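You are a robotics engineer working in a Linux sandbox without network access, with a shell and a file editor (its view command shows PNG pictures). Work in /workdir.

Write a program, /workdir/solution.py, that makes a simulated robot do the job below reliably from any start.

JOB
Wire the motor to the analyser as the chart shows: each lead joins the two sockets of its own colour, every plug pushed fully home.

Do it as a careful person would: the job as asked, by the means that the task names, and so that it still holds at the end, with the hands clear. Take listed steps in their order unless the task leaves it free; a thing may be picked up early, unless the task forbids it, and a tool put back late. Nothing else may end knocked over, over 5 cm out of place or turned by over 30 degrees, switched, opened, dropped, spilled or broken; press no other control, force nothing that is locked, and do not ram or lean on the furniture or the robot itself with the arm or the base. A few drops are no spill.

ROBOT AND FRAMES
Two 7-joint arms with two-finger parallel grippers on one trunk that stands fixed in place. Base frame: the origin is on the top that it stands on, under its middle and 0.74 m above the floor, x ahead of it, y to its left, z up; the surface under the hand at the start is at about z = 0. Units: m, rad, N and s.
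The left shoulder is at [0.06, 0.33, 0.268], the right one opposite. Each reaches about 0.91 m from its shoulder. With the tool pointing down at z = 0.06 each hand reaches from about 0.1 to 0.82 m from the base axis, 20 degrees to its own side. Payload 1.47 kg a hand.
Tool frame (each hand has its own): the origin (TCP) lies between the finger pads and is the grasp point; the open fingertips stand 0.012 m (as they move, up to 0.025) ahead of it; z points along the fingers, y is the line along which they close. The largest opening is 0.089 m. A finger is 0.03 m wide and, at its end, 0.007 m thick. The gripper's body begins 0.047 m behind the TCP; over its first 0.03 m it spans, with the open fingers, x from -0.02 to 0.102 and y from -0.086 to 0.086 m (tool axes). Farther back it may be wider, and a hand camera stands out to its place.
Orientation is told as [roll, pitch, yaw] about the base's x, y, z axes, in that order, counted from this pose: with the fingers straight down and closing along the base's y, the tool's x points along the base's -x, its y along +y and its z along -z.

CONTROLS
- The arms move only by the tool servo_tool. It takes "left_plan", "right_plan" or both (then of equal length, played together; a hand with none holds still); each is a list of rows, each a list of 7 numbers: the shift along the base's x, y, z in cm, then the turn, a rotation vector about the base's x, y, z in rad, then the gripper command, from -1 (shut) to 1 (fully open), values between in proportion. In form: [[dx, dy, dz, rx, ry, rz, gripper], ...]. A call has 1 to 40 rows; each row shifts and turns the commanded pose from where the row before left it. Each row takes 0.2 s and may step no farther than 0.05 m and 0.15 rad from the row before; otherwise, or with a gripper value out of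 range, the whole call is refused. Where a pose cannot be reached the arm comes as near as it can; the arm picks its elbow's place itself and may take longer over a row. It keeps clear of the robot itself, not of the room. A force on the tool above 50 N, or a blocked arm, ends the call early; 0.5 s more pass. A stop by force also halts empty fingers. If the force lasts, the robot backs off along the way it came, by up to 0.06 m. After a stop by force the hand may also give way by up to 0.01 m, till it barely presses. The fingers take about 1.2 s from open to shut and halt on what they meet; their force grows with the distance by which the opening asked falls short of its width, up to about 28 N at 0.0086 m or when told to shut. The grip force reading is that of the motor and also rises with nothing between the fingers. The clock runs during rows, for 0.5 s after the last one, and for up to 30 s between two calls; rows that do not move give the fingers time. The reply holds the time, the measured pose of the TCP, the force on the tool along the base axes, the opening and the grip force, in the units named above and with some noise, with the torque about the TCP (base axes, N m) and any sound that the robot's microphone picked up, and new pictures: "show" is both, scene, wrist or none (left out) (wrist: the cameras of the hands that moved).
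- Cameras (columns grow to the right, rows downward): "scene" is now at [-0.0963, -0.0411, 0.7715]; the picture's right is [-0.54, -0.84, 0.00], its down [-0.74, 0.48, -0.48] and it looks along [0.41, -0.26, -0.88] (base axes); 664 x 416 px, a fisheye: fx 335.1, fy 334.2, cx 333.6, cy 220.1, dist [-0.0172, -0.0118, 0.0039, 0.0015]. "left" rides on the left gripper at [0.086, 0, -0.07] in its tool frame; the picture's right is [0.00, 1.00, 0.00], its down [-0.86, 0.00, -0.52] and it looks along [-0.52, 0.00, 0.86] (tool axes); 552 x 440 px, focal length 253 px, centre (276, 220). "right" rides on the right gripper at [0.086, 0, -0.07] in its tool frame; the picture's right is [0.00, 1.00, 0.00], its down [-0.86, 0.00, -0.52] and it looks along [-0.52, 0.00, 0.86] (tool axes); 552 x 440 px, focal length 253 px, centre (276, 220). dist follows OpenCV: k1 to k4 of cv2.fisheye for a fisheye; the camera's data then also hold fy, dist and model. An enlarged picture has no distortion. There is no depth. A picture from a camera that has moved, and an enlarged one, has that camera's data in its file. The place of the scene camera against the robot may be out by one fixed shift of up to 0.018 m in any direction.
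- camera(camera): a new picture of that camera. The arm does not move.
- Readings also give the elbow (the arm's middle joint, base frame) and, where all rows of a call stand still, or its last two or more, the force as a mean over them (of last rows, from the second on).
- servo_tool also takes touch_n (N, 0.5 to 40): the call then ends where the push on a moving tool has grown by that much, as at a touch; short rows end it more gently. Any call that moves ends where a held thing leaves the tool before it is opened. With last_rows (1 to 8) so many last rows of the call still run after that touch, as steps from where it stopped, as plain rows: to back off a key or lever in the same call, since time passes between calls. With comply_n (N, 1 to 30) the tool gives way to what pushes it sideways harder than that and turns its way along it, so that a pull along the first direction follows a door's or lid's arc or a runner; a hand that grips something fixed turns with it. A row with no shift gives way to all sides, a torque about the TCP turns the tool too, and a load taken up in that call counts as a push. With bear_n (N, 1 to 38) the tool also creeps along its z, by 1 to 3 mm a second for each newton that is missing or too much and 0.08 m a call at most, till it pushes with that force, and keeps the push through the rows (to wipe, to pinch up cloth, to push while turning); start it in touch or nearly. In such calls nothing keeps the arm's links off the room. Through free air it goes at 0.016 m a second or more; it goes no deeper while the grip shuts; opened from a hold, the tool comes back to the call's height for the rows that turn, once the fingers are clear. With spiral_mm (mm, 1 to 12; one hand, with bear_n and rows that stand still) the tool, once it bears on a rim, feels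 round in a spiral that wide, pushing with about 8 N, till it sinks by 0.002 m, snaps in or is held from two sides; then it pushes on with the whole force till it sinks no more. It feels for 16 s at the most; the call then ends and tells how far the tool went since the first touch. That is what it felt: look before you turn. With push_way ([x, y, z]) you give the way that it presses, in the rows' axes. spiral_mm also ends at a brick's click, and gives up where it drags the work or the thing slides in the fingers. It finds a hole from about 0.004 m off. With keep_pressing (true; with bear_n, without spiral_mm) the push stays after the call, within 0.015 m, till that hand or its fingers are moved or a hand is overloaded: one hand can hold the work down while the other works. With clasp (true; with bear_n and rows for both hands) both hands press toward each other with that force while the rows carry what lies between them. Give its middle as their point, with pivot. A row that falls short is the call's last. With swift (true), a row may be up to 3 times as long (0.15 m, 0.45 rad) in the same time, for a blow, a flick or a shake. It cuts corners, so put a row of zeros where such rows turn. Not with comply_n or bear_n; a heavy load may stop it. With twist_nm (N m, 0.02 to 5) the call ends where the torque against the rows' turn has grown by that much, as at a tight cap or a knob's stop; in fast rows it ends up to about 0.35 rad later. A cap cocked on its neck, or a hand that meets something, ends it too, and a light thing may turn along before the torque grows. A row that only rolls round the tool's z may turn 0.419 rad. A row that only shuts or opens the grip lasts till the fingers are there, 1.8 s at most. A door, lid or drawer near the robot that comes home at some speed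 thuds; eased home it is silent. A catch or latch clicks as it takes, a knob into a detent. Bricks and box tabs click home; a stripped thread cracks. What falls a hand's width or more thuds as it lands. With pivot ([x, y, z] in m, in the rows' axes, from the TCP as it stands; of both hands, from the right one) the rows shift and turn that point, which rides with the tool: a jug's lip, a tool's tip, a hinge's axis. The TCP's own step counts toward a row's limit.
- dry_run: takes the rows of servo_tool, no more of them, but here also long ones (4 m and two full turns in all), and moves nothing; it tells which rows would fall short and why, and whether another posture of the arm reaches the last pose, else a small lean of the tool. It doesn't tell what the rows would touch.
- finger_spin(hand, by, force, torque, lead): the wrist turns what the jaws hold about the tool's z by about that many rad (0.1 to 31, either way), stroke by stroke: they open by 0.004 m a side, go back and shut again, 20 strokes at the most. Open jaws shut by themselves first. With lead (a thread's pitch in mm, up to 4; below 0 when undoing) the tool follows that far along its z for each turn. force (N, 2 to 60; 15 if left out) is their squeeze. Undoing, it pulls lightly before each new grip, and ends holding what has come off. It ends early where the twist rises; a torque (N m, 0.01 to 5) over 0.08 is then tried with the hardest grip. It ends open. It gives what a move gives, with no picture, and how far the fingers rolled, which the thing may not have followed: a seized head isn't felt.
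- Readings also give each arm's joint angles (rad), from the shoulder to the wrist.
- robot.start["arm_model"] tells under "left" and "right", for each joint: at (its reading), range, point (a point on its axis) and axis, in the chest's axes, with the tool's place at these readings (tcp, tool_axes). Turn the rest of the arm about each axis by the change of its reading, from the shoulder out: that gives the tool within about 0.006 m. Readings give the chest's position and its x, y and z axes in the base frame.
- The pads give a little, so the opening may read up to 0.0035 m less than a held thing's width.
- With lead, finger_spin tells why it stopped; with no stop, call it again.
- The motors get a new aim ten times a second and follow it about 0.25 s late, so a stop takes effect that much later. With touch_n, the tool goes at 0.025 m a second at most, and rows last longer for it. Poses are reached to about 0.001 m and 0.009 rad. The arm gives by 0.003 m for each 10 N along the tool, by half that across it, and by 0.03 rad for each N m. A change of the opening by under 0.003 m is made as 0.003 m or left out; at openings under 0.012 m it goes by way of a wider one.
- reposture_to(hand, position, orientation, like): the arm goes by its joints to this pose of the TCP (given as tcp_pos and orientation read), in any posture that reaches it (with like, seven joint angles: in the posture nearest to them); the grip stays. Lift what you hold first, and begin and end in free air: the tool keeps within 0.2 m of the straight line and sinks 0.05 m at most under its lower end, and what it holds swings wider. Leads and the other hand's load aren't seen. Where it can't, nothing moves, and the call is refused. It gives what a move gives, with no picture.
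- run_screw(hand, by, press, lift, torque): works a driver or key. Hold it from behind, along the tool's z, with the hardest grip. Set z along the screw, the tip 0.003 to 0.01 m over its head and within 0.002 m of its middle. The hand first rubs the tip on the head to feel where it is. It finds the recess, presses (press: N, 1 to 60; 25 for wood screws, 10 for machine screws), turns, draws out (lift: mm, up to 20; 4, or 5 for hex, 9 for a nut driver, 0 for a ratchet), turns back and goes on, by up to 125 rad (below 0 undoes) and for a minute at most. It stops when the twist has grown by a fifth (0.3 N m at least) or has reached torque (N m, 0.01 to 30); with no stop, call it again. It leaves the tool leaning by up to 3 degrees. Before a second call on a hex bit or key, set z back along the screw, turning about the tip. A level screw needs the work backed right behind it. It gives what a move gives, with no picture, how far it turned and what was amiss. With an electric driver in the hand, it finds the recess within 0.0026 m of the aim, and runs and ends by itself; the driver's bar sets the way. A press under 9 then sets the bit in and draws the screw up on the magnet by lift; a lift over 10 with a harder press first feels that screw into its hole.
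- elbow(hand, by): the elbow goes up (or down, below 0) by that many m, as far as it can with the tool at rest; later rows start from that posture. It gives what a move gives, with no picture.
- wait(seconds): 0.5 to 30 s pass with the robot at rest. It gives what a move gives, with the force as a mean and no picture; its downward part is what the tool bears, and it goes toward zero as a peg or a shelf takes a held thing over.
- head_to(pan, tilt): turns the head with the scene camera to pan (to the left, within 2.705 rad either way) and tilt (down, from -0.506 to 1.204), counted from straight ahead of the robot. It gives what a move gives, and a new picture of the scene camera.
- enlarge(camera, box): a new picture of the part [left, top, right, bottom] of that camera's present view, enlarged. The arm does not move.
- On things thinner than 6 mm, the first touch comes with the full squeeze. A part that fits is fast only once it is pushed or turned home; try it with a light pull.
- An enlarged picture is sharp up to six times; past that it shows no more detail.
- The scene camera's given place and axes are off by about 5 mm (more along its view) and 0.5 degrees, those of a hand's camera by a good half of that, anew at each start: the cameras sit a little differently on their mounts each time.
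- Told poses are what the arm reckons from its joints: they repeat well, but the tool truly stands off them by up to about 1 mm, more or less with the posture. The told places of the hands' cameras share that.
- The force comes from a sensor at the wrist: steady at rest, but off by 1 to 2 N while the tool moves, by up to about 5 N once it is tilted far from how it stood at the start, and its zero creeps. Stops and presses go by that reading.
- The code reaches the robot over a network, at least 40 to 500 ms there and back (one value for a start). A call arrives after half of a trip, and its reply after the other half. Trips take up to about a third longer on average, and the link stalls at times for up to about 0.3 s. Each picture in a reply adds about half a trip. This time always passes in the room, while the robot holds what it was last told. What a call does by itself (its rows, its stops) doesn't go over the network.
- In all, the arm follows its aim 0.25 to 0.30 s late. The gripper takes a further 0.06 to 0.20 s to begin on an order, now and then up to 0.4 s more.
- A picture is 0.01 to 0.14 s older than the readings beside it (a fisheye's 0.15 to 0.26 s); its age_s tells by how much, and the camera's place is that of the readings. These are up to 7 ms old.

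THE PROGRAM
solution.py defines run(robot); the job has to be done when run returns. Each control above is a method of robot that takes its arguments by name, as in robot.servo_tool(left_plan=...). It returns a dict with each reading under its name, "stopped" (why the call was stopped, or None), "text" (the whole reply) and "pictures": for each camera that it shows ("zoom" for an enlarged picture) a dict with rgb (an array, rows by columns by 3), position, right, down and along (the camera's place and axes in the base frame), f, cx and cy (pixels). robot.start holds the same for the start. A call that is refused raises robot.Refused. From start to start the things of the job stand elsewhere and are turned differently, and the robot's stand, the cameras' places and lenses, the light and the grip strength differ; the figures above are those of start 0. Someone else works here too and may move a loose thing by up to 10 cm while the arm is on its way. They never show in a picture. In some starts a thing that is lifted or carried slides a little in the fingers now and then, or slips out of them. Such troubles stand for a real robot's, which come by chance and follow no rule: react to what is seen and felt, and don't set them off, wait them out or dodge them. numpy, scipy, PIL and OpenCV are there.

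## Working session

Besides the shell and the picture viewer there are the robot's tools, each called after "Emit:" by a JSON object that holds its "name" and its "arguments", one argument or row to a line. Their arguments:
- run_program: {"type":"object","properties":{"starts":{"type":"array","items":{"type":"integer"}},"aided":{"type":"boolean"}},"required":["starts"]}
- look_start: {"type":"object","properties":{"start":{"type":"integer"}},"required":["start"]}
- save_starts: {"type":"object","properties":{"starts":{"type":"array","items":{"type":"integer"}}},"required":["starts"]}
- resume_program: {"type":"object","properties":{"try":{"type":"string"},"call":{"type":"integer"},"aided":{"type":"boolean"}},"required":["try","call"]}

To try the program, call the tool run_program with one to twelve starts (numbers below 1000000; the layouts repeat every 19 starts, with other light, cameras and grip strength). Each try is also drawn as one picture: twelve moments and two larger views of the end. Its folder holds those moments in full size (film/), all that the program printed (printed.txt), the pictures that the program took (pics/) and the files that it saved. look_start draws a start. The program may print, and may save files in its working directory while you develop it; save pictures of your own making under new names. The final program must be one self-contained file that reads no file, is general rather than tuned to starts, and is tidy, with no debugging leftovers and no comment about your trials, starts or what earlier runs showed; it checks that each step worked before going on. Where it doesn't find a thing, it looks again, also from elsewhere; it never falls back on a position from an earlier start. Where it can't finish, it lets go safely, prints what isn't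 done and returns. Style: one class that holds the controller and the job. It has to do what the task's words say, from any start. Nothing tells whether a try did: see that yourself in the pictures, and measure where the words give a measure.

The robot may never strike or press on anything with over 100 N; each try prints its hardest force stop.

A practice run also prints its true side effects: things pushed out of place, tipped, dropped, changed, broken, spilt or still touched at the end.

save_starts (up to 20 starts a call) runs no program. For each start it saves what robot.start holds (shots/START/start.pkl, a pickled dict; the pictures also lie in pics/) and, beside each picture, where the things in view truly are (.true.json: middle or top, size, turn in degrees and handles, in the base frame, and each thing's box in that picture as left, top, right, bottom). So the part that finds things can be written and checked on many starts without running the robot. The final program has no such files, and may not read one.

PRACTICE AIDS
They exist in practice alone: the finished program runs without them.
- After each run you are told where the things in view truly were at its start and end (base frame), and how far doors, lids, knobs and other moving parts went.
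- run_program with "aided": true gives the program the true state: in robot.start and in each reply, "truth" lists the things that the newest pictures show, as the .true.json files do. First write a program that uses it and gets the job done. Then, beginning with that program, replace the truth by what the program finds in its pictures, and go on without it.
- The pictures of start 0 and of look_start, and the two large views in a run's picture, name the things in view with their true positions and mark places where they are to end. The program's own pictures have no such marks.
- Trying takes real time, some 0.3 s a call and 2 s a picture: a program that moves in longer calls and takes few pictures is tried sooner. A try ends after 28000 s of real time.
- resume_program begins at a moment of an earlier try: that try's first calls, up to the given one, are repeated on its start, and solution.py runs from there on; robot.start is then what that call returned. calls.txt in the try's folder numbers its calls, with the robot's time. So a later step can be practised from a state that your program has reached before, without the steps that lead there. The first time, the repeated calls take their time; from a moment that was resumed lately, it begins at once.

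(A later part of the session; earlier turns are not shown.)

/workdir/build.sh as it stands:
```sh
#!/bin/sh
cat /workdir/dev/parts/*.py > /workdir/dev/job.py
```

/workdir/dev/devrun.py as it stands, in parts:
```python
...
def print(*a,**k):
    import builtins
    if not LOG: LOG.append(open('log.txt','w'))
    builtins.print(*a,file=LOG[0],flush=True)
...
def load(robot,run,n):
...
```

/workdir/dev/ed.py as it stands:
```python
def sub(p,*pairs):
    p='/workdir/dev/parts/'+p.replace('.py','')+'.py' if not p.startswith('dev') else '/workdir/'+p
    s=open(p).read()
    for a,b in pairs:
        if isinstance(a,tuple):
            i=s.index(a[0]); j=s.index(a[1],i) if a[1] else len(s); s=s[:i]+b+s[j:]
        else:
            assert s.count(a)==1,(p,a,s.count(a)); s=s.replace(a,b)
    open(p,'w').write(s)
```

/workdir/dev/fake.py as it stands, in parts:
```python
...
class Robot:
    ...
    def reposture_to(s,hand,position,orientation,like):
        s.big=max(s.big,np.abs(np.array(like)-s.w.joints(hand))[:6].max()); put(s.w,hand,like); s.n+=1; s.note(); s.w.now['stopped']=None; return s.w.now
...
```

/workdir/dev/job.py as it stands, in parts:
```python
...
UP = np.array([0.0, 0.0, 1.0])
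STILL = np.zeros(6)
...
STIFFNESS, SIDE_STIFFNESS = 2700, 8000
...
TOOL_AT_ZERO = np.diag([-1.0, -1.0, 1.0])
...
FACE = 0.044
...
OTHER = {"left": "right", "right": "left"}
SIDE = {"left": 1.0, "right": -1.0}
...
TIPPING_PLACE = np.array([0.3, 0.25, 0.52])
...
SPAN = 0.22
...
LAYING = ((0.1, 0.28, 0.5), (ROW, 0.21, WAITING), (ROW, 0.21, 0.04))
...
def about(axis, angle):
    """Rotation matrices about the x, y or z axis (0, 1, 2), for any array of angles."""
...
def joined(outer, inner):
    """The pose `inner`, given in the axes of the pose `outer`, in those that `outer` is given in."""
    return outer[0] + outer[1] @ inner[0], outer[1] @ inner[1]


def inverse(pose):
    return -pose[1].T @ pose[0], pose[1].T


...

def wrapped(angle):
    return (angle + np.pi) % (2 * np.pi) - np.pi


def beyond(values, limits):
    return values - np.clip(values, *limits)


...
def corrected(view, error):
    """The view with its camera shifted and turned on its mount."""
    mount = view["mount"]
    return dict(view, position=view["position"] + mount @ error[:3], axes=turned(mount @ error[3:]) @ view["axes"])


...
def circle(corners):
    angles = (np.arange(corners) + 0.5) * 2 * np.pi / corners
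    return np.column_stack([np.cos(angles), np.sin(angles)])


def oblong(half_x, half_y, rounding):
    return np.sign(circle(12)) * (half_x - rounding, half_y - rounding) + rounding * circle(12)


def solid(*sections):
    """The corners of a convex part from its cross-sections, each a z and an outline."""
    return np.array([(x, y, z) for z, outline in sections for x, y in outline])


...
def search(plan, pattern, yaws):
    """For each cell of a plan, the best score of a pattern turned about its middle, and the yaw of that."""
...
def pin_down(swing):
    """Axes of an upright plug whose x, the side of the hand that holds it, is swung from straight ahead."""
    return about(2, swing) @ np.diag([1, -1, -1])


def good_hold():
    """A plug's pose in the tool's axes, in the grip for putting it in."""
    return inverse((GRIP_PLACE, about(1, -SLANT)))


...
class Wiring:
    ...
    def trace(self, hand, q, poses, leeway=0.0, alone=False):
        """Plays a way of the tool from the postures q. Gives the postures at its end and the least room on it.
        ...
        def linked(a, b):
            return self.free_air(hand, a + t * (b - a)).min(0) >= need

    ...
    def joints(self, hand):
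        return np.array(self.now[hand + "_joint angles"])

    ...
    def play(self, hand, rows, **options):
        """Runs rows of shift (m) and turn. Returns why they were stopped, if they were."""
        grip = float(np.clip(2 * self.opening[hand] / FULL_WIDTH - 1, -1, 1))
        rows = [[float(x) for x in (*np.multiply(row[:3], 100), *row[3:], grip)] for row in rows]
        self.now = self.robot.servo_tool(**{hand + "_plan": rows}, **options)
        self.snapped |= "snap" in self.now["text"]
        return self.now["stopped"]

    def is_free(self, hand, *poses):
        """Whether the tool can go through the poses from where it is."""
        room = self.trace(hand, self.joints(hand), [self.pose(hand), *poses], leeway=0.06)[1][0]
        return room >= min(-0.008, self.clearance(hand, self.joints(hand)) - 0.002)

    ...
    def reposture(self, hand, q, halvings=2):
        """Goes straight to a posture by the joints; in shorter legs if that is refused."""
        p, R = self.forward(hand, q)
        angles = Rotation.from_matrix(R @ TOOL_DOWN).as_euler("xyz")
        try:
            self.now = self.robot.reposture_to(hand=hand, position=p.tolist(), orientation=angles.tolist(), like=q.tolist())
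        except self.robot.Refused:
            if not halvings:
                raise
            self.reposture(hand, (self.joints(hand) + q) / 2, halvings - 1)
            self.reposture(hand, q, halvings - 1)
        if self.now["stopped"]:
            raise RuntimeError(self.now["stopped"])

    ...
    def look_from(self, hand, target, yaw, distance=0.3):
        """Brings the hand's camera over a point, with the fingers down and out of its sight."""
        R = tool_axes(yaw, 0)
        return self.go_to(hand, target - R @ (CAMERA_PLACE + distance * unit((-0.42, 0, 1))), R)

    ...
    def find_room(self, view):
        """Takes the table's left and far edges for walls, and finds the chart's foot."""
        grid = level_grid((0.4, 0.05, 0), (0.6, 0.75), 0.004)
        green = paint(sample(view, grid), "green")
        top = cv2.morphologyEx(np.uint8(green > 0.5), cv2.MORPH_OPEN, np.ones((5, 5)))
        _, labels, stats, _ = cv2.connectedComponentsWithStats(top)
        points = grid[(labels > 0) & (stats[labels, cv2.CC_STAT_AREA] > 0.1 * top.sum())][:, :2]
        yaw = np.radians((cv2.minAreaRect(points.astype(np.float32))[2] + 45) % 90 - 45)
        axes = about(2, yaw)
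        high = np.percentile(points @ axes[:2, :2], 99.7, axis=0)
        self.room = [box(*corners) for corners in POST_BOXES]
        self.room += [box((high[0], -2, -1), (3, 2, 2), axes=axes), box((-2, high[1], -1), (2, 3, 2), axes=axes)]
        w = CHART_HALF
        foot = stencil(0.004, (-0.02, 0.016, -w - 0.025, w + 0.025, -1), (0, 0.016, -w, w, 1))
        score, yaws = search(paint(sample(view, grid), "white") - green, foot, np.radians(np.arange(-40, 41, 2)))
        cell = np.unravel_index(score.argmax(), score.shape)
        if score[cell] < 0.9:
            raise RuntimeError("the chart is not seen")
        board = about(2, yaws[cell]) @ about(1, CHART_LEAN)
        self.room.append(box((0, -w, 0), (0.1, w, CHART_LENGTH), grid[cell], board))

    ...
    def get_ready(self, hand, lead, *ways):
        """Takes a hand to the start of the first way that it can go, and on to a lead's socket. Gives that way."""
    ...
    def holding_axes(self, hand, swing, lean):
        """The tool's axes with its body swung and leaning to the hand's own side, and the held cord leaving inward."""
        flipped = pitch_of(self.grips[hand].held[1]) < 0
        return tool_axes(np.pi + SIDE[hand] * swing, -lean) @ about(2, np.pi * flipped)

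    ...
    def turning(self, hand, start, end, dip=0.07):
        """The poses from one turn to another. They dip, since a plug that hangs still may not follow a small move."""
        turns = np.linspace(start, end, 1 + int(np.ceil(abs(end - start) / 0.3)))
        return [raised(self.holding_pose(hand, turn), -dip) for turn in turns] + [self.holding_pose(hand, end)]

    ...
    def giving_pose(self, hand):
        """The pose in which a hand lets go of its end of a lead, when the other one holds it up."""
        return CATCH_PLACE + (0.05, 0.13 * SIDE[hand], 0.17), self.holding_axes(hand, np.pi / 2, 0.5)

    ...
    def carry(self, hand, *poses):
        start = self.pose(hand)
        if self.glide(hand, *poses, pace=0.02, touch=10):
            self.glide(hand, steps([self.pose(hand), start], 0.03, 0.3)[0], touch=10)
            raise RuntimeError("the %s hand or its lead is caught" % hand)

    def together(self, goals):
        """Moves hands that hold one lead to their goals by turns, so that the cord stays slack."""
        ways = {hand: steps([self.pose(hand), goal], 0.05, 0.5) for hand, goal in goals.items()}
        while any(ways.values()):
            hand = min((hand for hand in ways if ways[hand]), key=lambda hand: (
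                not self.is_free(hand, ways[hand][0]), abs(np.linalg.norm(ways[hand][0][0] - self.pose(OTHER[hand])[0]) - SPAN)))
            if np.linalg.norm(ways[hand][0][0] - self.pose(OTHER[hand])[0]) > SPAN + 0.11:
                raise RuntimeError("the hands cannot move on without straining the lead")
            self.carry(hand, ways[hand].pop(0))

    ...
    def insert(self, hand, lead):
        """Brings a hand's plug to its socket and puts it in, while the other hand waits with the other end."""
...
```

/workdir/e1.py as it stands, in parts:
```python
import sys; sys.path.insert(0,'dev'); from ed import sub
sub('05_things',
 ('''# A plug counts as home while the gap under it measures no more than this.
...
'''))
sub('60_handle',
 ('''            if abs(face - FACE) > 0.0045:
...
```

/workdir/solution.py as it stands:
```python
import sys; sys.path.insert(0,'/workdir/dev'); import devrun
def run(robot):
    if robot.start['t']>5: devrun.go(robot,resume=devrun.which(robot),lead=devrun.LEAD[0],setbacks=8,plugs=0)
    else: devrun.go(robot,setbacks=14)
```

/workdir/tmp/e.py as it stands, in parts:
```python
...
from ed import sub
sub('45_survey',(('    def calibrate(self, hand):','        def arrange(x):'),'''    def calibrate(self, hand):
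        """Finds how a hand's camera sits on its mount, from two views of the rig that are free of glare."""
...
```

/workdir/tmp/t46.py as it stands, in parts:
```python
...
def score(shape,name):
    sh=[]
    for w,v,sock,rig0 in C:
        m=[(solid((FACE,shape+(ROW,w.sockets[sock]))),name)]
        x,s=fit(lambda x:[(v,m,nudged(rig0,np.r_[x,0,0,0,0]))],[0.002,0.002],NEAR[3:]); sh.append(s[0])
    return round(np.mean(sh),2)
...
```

```bash
cd /workdir; python3 - <<'E'
import glob,re,numpy as np
R=[]
for d in sorted(glob.glob('runs/066*')):
    for l in open(d+'/log.txt'):
        if ' press ' in l and 'True' in l:
            a=re.findall(r'(-?\d+\.\d):(-?\d+),(-?\d+),(-?\d+)',l)
            z=[float(x[0]) for x in a]; f=[float(x[3]) for x in a]
            R.append((round(z[-1]-z[-2],1),f[-2],f[-1],round(z[-2]-z[-4],1),d[-3:],l.split()[0]))
import collections
print(len(R),sorted(collections.Counter(r[0] for r in R).items()))
print(sorted(collections.Counter(r[1] for r in R).items()))
print(sorted(collections.Counter(r[2] for r in R).items()))
print(sorted(collections.Counter(r[3] for r in R).items()))
print([r for r in R if r[0]>0.25 or r[1]<18 or r[3]<-1])
E
grep -n "IN ('blue', 'motor" -B3 runs/066_start171/log.txt | cut -c1-250; sed -n 8,45p runs/066_start177/log.txt | cut -c1-200
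```

```text
96 [(0.0, 12), (0.1, 81), (0.2, 3)]
[(18.0, 14), (19.0, 30), (20.0, 37), (21.0, 7), (22.0, 5), (23.0, 2), (24.0, 1)]
[(2.0, 11), (3.0, 15), (4.0, 10), (5.0, 31), (6.0, 20), (7.0, 8), (8.0, 1)]
[(-0.5, 3), (-0.4, 2), (-0.3, 3), (-0.2, 14), (-0.1, 39), (0.0, 34), (0.1, 1)]
[]
25-#154 t287   press 13 False z0 81.0 0.0:-0,1,3 0.0:-1,2,6 -0.3:-2,0,8 -0.6:-1,0,9 -1.2:-1,1,11 -1.7:-2,1,14 -1.4:2,-2,0
26-   #162 ['heard: snap']
27-#166 t301   press 18 True z0 79.6 0.0:2,-2,1 -0.1:-2,1,9 -0.1:-0,0,11 -0.2:-1,1,13 -0.6:-2,1,15 -1.1:-2,2,18 -4.9:-1,0,11 -5.0:-1,0,13 -5.0:-2,1,16 -5.0:-1,2,18 -4.9:1,-0,7
28:#167 t301 IN ('blue', 'motor') | err [0.2 0.2 0. ] true yaw-46 tilt88
#32 t62 == black
#46 t100 hanging [13. 13. -8.] tilt7 to-59 x76 [0.34 0.42 0.57] | err [-0.  -1.8 -0.8] true yaw73 tilt85
#52 t111 close [ 0. -0.  0.] [0.68] flat0.00 | err [-0.  -1.8 -0.8] true yaw73 tilt85
#56 t116 CAUGHT left w0.0173 [-11.1 0.0 31.3] b34.8 | err [-0.2 -1.  -0.3] true yaw75 tilt88
#57 t118 == black
#71 t149 HANDED right
#72 t150 == black
#83 t170 hanging [10.  3.  3.] tilt25 to102 x99 [0.75 0.68 0.76] | err [ 0.7  0.6 -0.1] true yaw-80 tilt66
#89 t182 close [-0. -0.  0.] [0.66] flat0.00 | err [ 0.7  0.6 -0.1] true yaw-80 tilt66
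#93 t187 CAUGHT right w0.0173 [-11.0 0.0 30.4] b35.2 | err [-0.8  1.3 -0.3] true yaw-74 tilt89
#94 t188 == black
   #100 stop: stopped in row 4 (right hand): the held thing left the tool; the commanded pose is now the measured one
#100 t201   touch 10 [ 0.3059 -0.0754  0.2779] [0.  0.8 0.3]
#100 t201 FAIL Run stopped in row 4 (right hand): the held thing left the tool; the commanded pose is now the measured one ['advance:1886', 'insert:1757', 'together:1434', 'carry:1422', 'glide:914']
#102 t203 == black
#113 t225 HANDED right
#114 t226 == black
#127 t250 hanging [21. -7. -7.] tilt26 to65 x56 [0.62 0.72 0.76] | err [ 0.   1.3 -1.4] true yaw238 tilt64
#128 t253 turning -0.60 -> 0.04
#140 t282 hanging [ 5. 13. -5.] tilt26 to108 x104 [0.69 0.62 0.76] | err [-0.3  1.2 -0.7] true yaw-77 tilt65
#146 t294 close [ 0. -0.  0.] [0.63] flat0.01 | err [-0.3  1.2 -0.7] true yaw-77 tilt65
#150 t298 CAUGHT right w0.0173 [-11.5 0.0 30.8] b34.8 | err [ 0.2  0.4 -0.9] true yaw-75 tilt89
#151 t300 == black
   #165 stop: stopped in row 4 (right hand): the held thing left the tool; the commanded pose is now the measured one
#165 t338   touch 10 [ 0.3277 -0.1106  0.1094] [0.  0.3 0.3]
#165 t338 FAIL Run stopped in row 4 (right hand): the held thing left the tool; the commanded pose is now the measured one ['advance:1886', 'insert:1759', 'carry:1422', 'glide:914']
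#169 t346 == black
#185 t386 hanging [-6.  6. -7.] tilt24 to120 x121 [0.58 0.65 0.77] | err [ 0.3  0.8 -1.3] true yaw-60 tilt67
#191 t399 close [ 0. -0.  0.] [0.63] flat0.00 | err [ 0.3  0.8 -1.3] true yaw-60 tilt67
#195 t405 CAUGHT right w0.0173 [-10.9 0.0 31.1] b34.9 | err [-0.2 -0.2 -0.9] true yaw-75 tilt89
#196 t406 == black
#213 t451 look [-11.4 1.5 29.8] b36.2  err [ 0.3 -1.7  0. ] true yaw-1 tilt89 z16.5 way [32.  1.] blind [0.1 1.4] [0.55 0.52 0.81 0.94 0.71]
#223 t467 peck [ 0.7 -0.3 -1.7]
#224 t467 look [-11.4 1.1 29.9] b36.1  err [-0.6 -0.8 -0.4] true yaw-1 tilt89 z0.1 way [ 9.4 -0.4] blind [9.5 0.4] [0.37 0.41 0.85 0.92 0.68]
#234 t482 peck [ 0.1  0.1 -2.1]
#241 t492   press 13 False z0 80.9 0.0:-1,-1,4 -0.2:-2,-1,6 -0.6:-2,0,9 -1.6:-1,-2,10 -2.1:-2,-1,12 -2.5:-2,-1,14 -2.2:0,2,1
   #248 ['heard: snap']
#252 t506   press 18 True z0 78.7 0.0:1,-0,4 0.0:0,-1,7 -0.1:-1,0,9 -0.4:-1,-2,15 -0.5:-2,-1,15 -4.5:-1,1,9 -4.6:-1,0,12 -4.6:-0,-1,15 -4.6:-1,-2,18 -4.5:1,1,5
```

View /workdir/runs/066_start171/film.png

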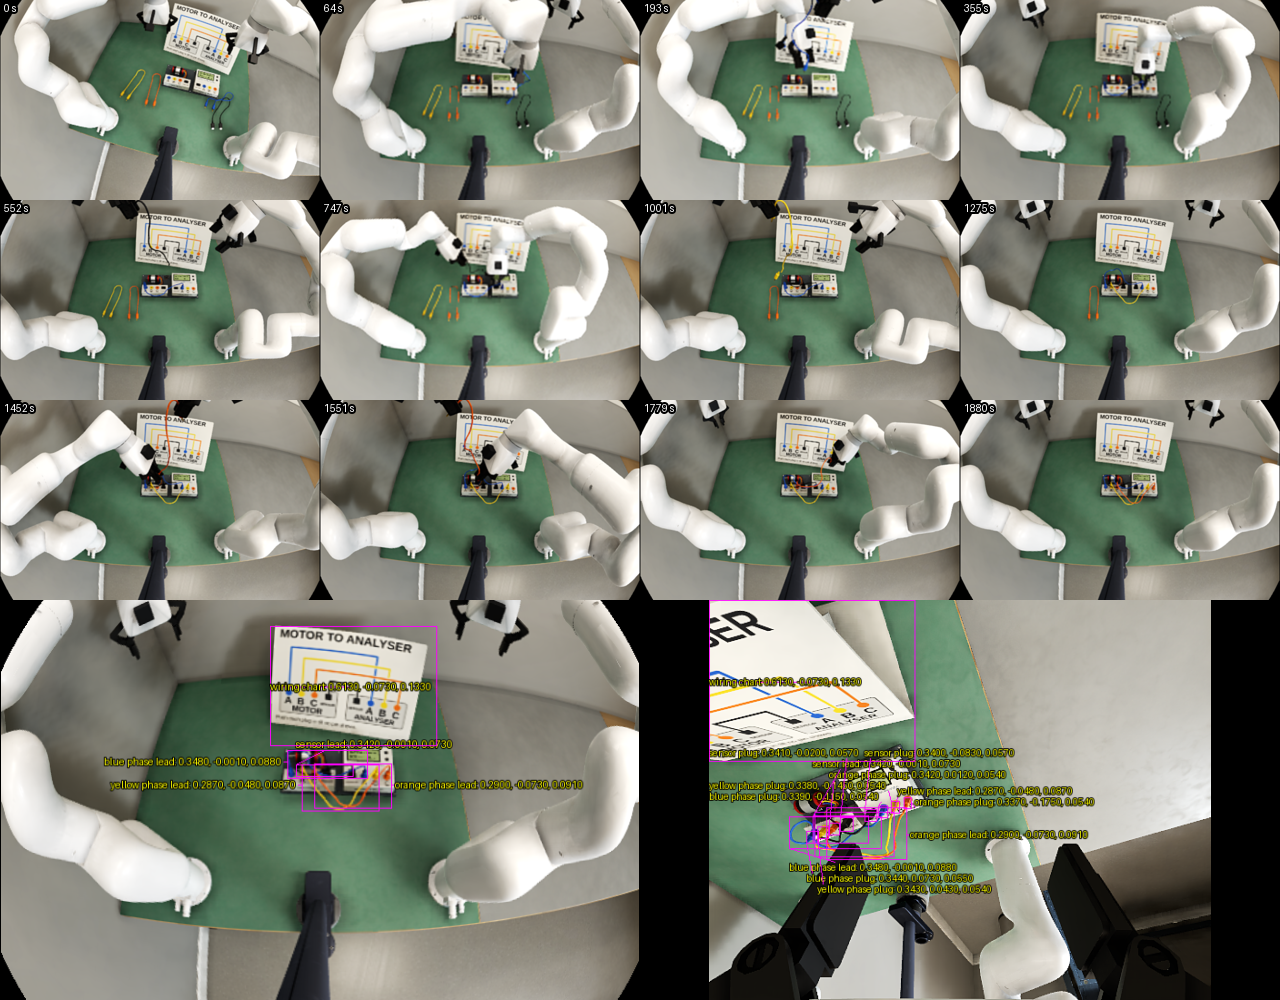

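```bash
cd /workdir; ./build.sh; python3 - <<'E'
import ast,re,collections
s=open('dev/job.py').read(); t=ast.parse(s)
names=collections.Counter(re.findall(r'[A-Za-z_]\w*',s))
defs=[n.name for n in ast.walk(t) if isinstance(n,ast.FunctionDef)]
consts=[x.id for n in t.body if isinstance(n,ast.Assign) for tg in n.targets for x in ast.walk(tg) if isinstance(x,ast.Name)]
print('unused',[d for d in defs+consts if names[d]<2])
attrs=collections.Counter(re.findall(r'self\.(\w+)',s)); print('attr once',[a for a,c in attrs.items() if c<2 and a not in defs])
L=s.split('\n'); print(len(L),collections.Counter(min(len(l)//10*10,140) for l in L if len(l)>110))
print([i+1 for i,l in enumerate(L) if len(l)>125])
print([n.name for n in t.body if isinstance(n,ast.ClassDef)])
print([l.strip() for l in L if re.search(r'open\(|pickle|truth|start \d|trial|print\(',l)])
# unused args / locals
for f in ast.walk(t):
    if isinstance(f,ast.FunctionDef):
        loads={n.id for n in ast.walk(f) if isinstance(n,ast.Name) and isinstance(n.ctx,ast.Load)}
        stores={n.id for n in ast.walk(f) if isinstance(n,ast.Name) and isinstance(n.ctx,ast.Store)}|{a.arg for a in f.args.args}
        u=stores-loads-{'_','self'}
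        if u: print(f.name,u)
E
```

```text
unused ['wrapped', '__init__']
attr once []
1941 Counter({110: 79, 120: 25, 130: 1})
[1065, 1431, 1468]
['Wiring']
['print("setback:", trouble)', 'print("not done: the %s plug in the %s" % socket)']
```

```bash
cd /workdir; awk 'length>120{print NR": "$0}' dev/job.py
```

```text
129: TUCKING = ((0.02, 0.22, 0.6), (0.062, 0.13, 0.7), (0.068, 0.085, 0.7), (0.035, 0.115, 0.4), (0.038, 0.09, 0), (0.03, 0.2, 0))
135: RAKES = [np.array([(0.012, -0.005), (0, 0.006), (-0.03, 0.006)]) * signs for signs in ((1, 1), (-1, -1), (1, -1), (-1, 1))]
346:         body, end, tongue = oblong(0.006, 0.0085, 0.0012), oblong(0.0051, 0.0076, 0.0006), oblong(0.00225, 0.006, 0.0003)
374:     marks = [0.005 * circle(16) + (x, -0.128) for x in (0.0195, 0.0415)] + [oblong(0.0205, 0.046, 0.0001) + (0.031, -0.066)]
758:         return tcp, Rs[..., 7, :, :] @ TOOL_AT_ZERO, np.concatenate([np.cross(axes, tcp[..., None, :] - points), axes], -1)
842:             ways = np.array([(start, a, b, goal) for a, b in product(vias[linked(start, vias)], vias[linked(goal, vias)])])
889:         worth = np.minimum(rooms, 0.012) - 0.0003 * np.arange(len(chain))[:, None] - 10 * (passed < np.minimum(passed[0], 0))
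933:             self.now = self.robot.reposture_to(hand=hand, position=p.tolist(), orientation=angles.tolist(), like=q.tolist())
1047:                 best, pose = score.max(), (grid[np.unravel_index(score.argmax(), score.shape)] - FACE * UP, about(2, yaw))
1065:             if sum(share > 0.4 for _, _, share in found) < 2 and any(self.look_from(hand, row, yaw, far) for far in (0.27, 0.33)):
1077:             return [(corrected(view, x[3:9]), parts, (p + slack, R)) for view, slack in zip(views, x[9:].reshape(-1, 3))]
1193:         searches = [(views[:1], [0.0065], (0, 0.33)), (views[:2], np.arange(0.007, 0.15, 0.004), np.arange(-0.6, 1.3, 0.3))]
1394:             q, room = self.trace(hand, self.joints(hand), [self.pose(hand), *self.turning(hand, start, end)], alone=True)
1431:                 not self.is_free(hand, ways[hand][0]), abs(np.linalg.norm(ways[hand][0][0] - self.pose(OTHER[hand])[0]) - SPAN)))
1468:             level, tipped = ((TIPPING_PLACE * (1, SIDE[hand], 1), self.holding_axes(hand, swing, lean)) for lean in (0, -1.15))
1484:             self.get_ready(holder, lead if self.grips[holder].chances > 0 else None, [holding, self.giving_pose(holder)])
1577:         ways = [[(origin + axes @ (x + back, y * SIDE[hand], z), self.holding_axes(hand, swing, 0)) for x, y, z in LAYING]
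1698:             self.play(hand, [np.r_[np.clip(load[:2] / SIDE_STIFFNESS, -0.0005, 0.0005), -0.0012, 0, 0, 0], STILL, STILL])
1818:         tools = [joined((middle, axes @ pin_down(SIDE[hand] * swing)), inverse(good_hold())) for swing in (0, 0.3, -0.3)]
1869:         """Takes the step that the state of a lead calls for. A lead that cannot be caught is put down and taken anew."""
```

```bash
cd /workdir; cp -r dev/parts dev/parts_bak066; python3 - <<'E'
import sys; sys.path.insert(0,'dev')
from ed import sub
sub('10_geometry',(('def wrapped(angle):','def beyond('),''))
sub('05_things',('(0.035, 0.115, 0.4), (0.038, 0.09, 0), (0.03, 0.2, 0))','\n           (0.035, 0.115, 0.4), (0.038, 0.09, 0), (0.03, 0.2, 0))'),('(0.068, 0.085, 0.7), \n','(0.068, 0.085, 0.7),\n'),
 (' * signs for signs in ((1, 1)',' * signs\n         for signs in ((1, 1)'))
sub('14_vision',('''        body, end, tongue = oblong(0.006, 0.0085, 0.0012), oblong(0.0051, 0.0076, 0.0006), oblong(0.00225, 0.006, 0.0003)
''','''        body, end = oblong(0.006, 0.0085, 0.0012), oblong(0.0051, 0.0076, 0.0006)
        tongue = oblong(0.00225, 0.006, 0.0003)
'''),('''    marks = [0.005 * circle(16) + (x, -0.128) for x in (0.0195, 0.0415)] + [oblong(0.0205, 0.046, 0.0001) + (0.031, -0.066)]
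    return sockets + [(solid((FACE, mark)), "black") for mark in marks]''','''    keys = [0.005 * circle(16) + (x, -0.128) for x in (0.0195, 0.0415)]
    display = oblong(0.0205, 0.046, 0.0001) + (0.031, -0.066)
    return sockets + [(solid((FACE, mark)), "black") for mark in (*keys, display)]'''))
sub('30_arm',('''        return tcp, Rs[..., 7, :, :] @ TOOL_AT_ZERO, np.concatenate([np.cross(axes, tcp[..., None, :] - points), axes], -1)
''','''        shifts = np.cross(axes, tcp[..., None, :] - points)
        return tcp, Rs[..., 7, :, :] @ TOOL_AT_ZERO, np.concatenate([shifts, axes], -1)
'''),('''            ways = np.array([(start, a, b, goal) for a, b in product(vias[linked(start, vias)], vias[linked(goal, vias)])])
''','''            ways = np.array(list(product([start], vias[linked(start, vias)], vias[linked(goal, vias)], [goal])))
'''),('''        worth = np.minimum(rooms, 0.012) - 0.0003 * np.arange(len(chain))[:, None] - 10 * (passed < np.minimum(passed[0], 0))
''','''        barred = passed < np.minimum(passed[0], 0)
        worth = np.minimum(rooms, 0.012) - 0.0003 * np.arange(len(chain))[:, None] - 10 * barred
'''),('''as_euler("xyz")
        try:
            self.now = self.robot.reposture_to(hand=hand, position=p.tolist(), orientation=angles.tolist(), like=q.tolist())''','''as_euler("xyz").tolist()
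        try:
            self.now = self.robot.reposture_to(hand=hand, position=p.tolist(), orientation=angles, like=q.tolist())'''))
sub('45_survey',('''                best, pose = score.max(), (grid[np.unravel_index(score.argmax(), score.shape)] - FACE * UP, about(2, yaw))
''','''                cell = np.unravel_index(score.argmax(), score.shape)
                best, pose = score[cell], (grid[cell] - FACE * UP, about(2, yaw))
'''),('''            if sum(share > 0.4 for _, _, share in found) < 2 and any(self.look_from(hand, row, yaw, far) for far in (0.27, 0.33)):
''','''            wanted = sum(share > 0.4 for _, _, share in found) < 2
            if wanted and any(self.look_from(hand, row, yaw, far) for far in (0.27, 0.33)):
'''),('''            return [(corrected(view, x[3:9]), parts, (p + slack, R)) for view, slack in zip(views, x[9:].reshape(-1, 3))]
''','''            slacks = x[9:].reshape(-1, 3)
            return [(corrected(view, x[3:9]), parts, (p + slack, R)) for view, slack in zip(views, slacks)]
'''))
sub('50_find',('''(0, 0.33)), (views[:2], np.arange''','''(0, 0.33)),
                    (views[:2], np.arange'''))
sub('55_plan',('''            q, room = self.trace(hand, self.joints(hand), [self.pose(hand), *self.turning(hand, start, end)], alone=True)
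''','''            way = [self.pose(hand), *self.turning(hand, start, end)]
            q, room = self.trace(hand, self.joints(hand), way, alone=True)
'''))
sub('58_lead',(('        while any(ways.values()):','            self.carry(hand, ways[hand].pop(0))'),'''
        def span_after(hand):
            return np.linalg.norm(ways[hand][0][0] - self.pose(OTHER[hand])[0])

        while any(ways.values()):
            hand = min((hand for hand in ways if ways[hand]),
                       key=lambda hand: (not self.is_free(hand, ways[hand][0]), abs(span_after(hand) - SPAN)))
            if span_after(hand) > SPAN + 0.11:
                raise RuntimeError("the hands cannot move on without straining the lead")
'''),('''        start = self.pose(hand)
        for swing in (0.4, 0.8, 1.6):
            level, tipped = ((TIPPING_PLACE * (1, SIDE[hand], 1), self.holding_axes(hand, swing, lean)) for lean in (0, -1.15))
''','''        start, place = self.pose(hand), TIPPING_PLACE * (1, SIDE[hand], 1)
        for swing in (0.4, 0.8, 1.6):
            level, tipped = ((place, self.holding_axes(hand, swing, lean)) for lean in (0, -1.15))
'''),('''            self.get_ready(holder, lead if self.grips[holder].chances > 0 else None, [holding, self.giving_pose(holder)])
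''','''            onward = lead if self.grips[holder].chances > 0 else None
            self.get_ready(holder, onward, [holding, self.giving_pose(holder)])
'''),('''self.holding_axes(hand, swing, 0)) for x, y, z in LAYING]
                for back''','''self.holding_axes(hand, swing, 0))
                 for x, y, z in LAYING] for back'''))
sub('60_handle',('''            self.play(hand, [np.r_[np.clip(load[:2] / SIDE_STIFFNESS, -0.0005, 0.0005), -0.0012, 0, 0, 0], STILL, STILL])
''','''            aside = np.clip(load[:2] / SIDE_STIFFNESS, -0.0005, 0.0005)
            self.play(hand, [np.r_[aside, -0.0012, 0, 0, 0], STILL, STILL])
'''),('''        tools = [joined((middle, axes @ pin_down(SIDE[hand] * swing)), inverse(good_hold())) for swing in (0, 0.3, -0.3)]
''','''        tools = [joined((middle, axes @ pin_down(SIDE[hand] * swing)), inverse(good_hold()))
                 for swing in (0, 0.3, -0.3)]
'''))
sub('70_job',('"""Takes the step that the state of a lead calls for. A lead that cannot be caught is put down and taken anew."""','"""Takes the step that the state of a lead calls for. One that cannot be caught is put down and taken anew."""'))
E
./build.sh; awk 'length>120{print NR": "$0}' dev/job.py; grep -n "wrapped" dev/*.py | head -3; cat fk.sh; ./fk.sh 3 0 2>&1 | tail -5
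```

```text
#!/bin/sh
(timeout 250 python3 dev/fake.py $1 $2 0 1 2 3 4 5 6 7 8 9 > tmp/f1.txt 2>&1 &  timeout 250 python3 dev/fake.py $1 $2 10 11 12 13 14 15 16 17 18 > tmp/f2.txt 2>&1; wait); cat tmp/f1.txt tmp/f2.txt
14 in 8 calls 366 far 0.294 big 1.3 10s [10, 10, 10, 10]
15 in 8 calls 350 far 0.301 big 1.3 9s [10, 10, 10, 10]
16 in 8 calls 355 far 0.294 big 1.7 10s [10, 10, 10, 10]
17 in 8 calls 403 far 0.315 big 1.3 10s [10, 10, 10, 10]
18 in 8 calls 355 far 0.296 big 1.9 9s [10, 10, 10, 10]
```

```bash
cd /workdir; cp dev/job.py solution.py; cp dev/job.py dev/final_a.py
```

```text
(no output)
```

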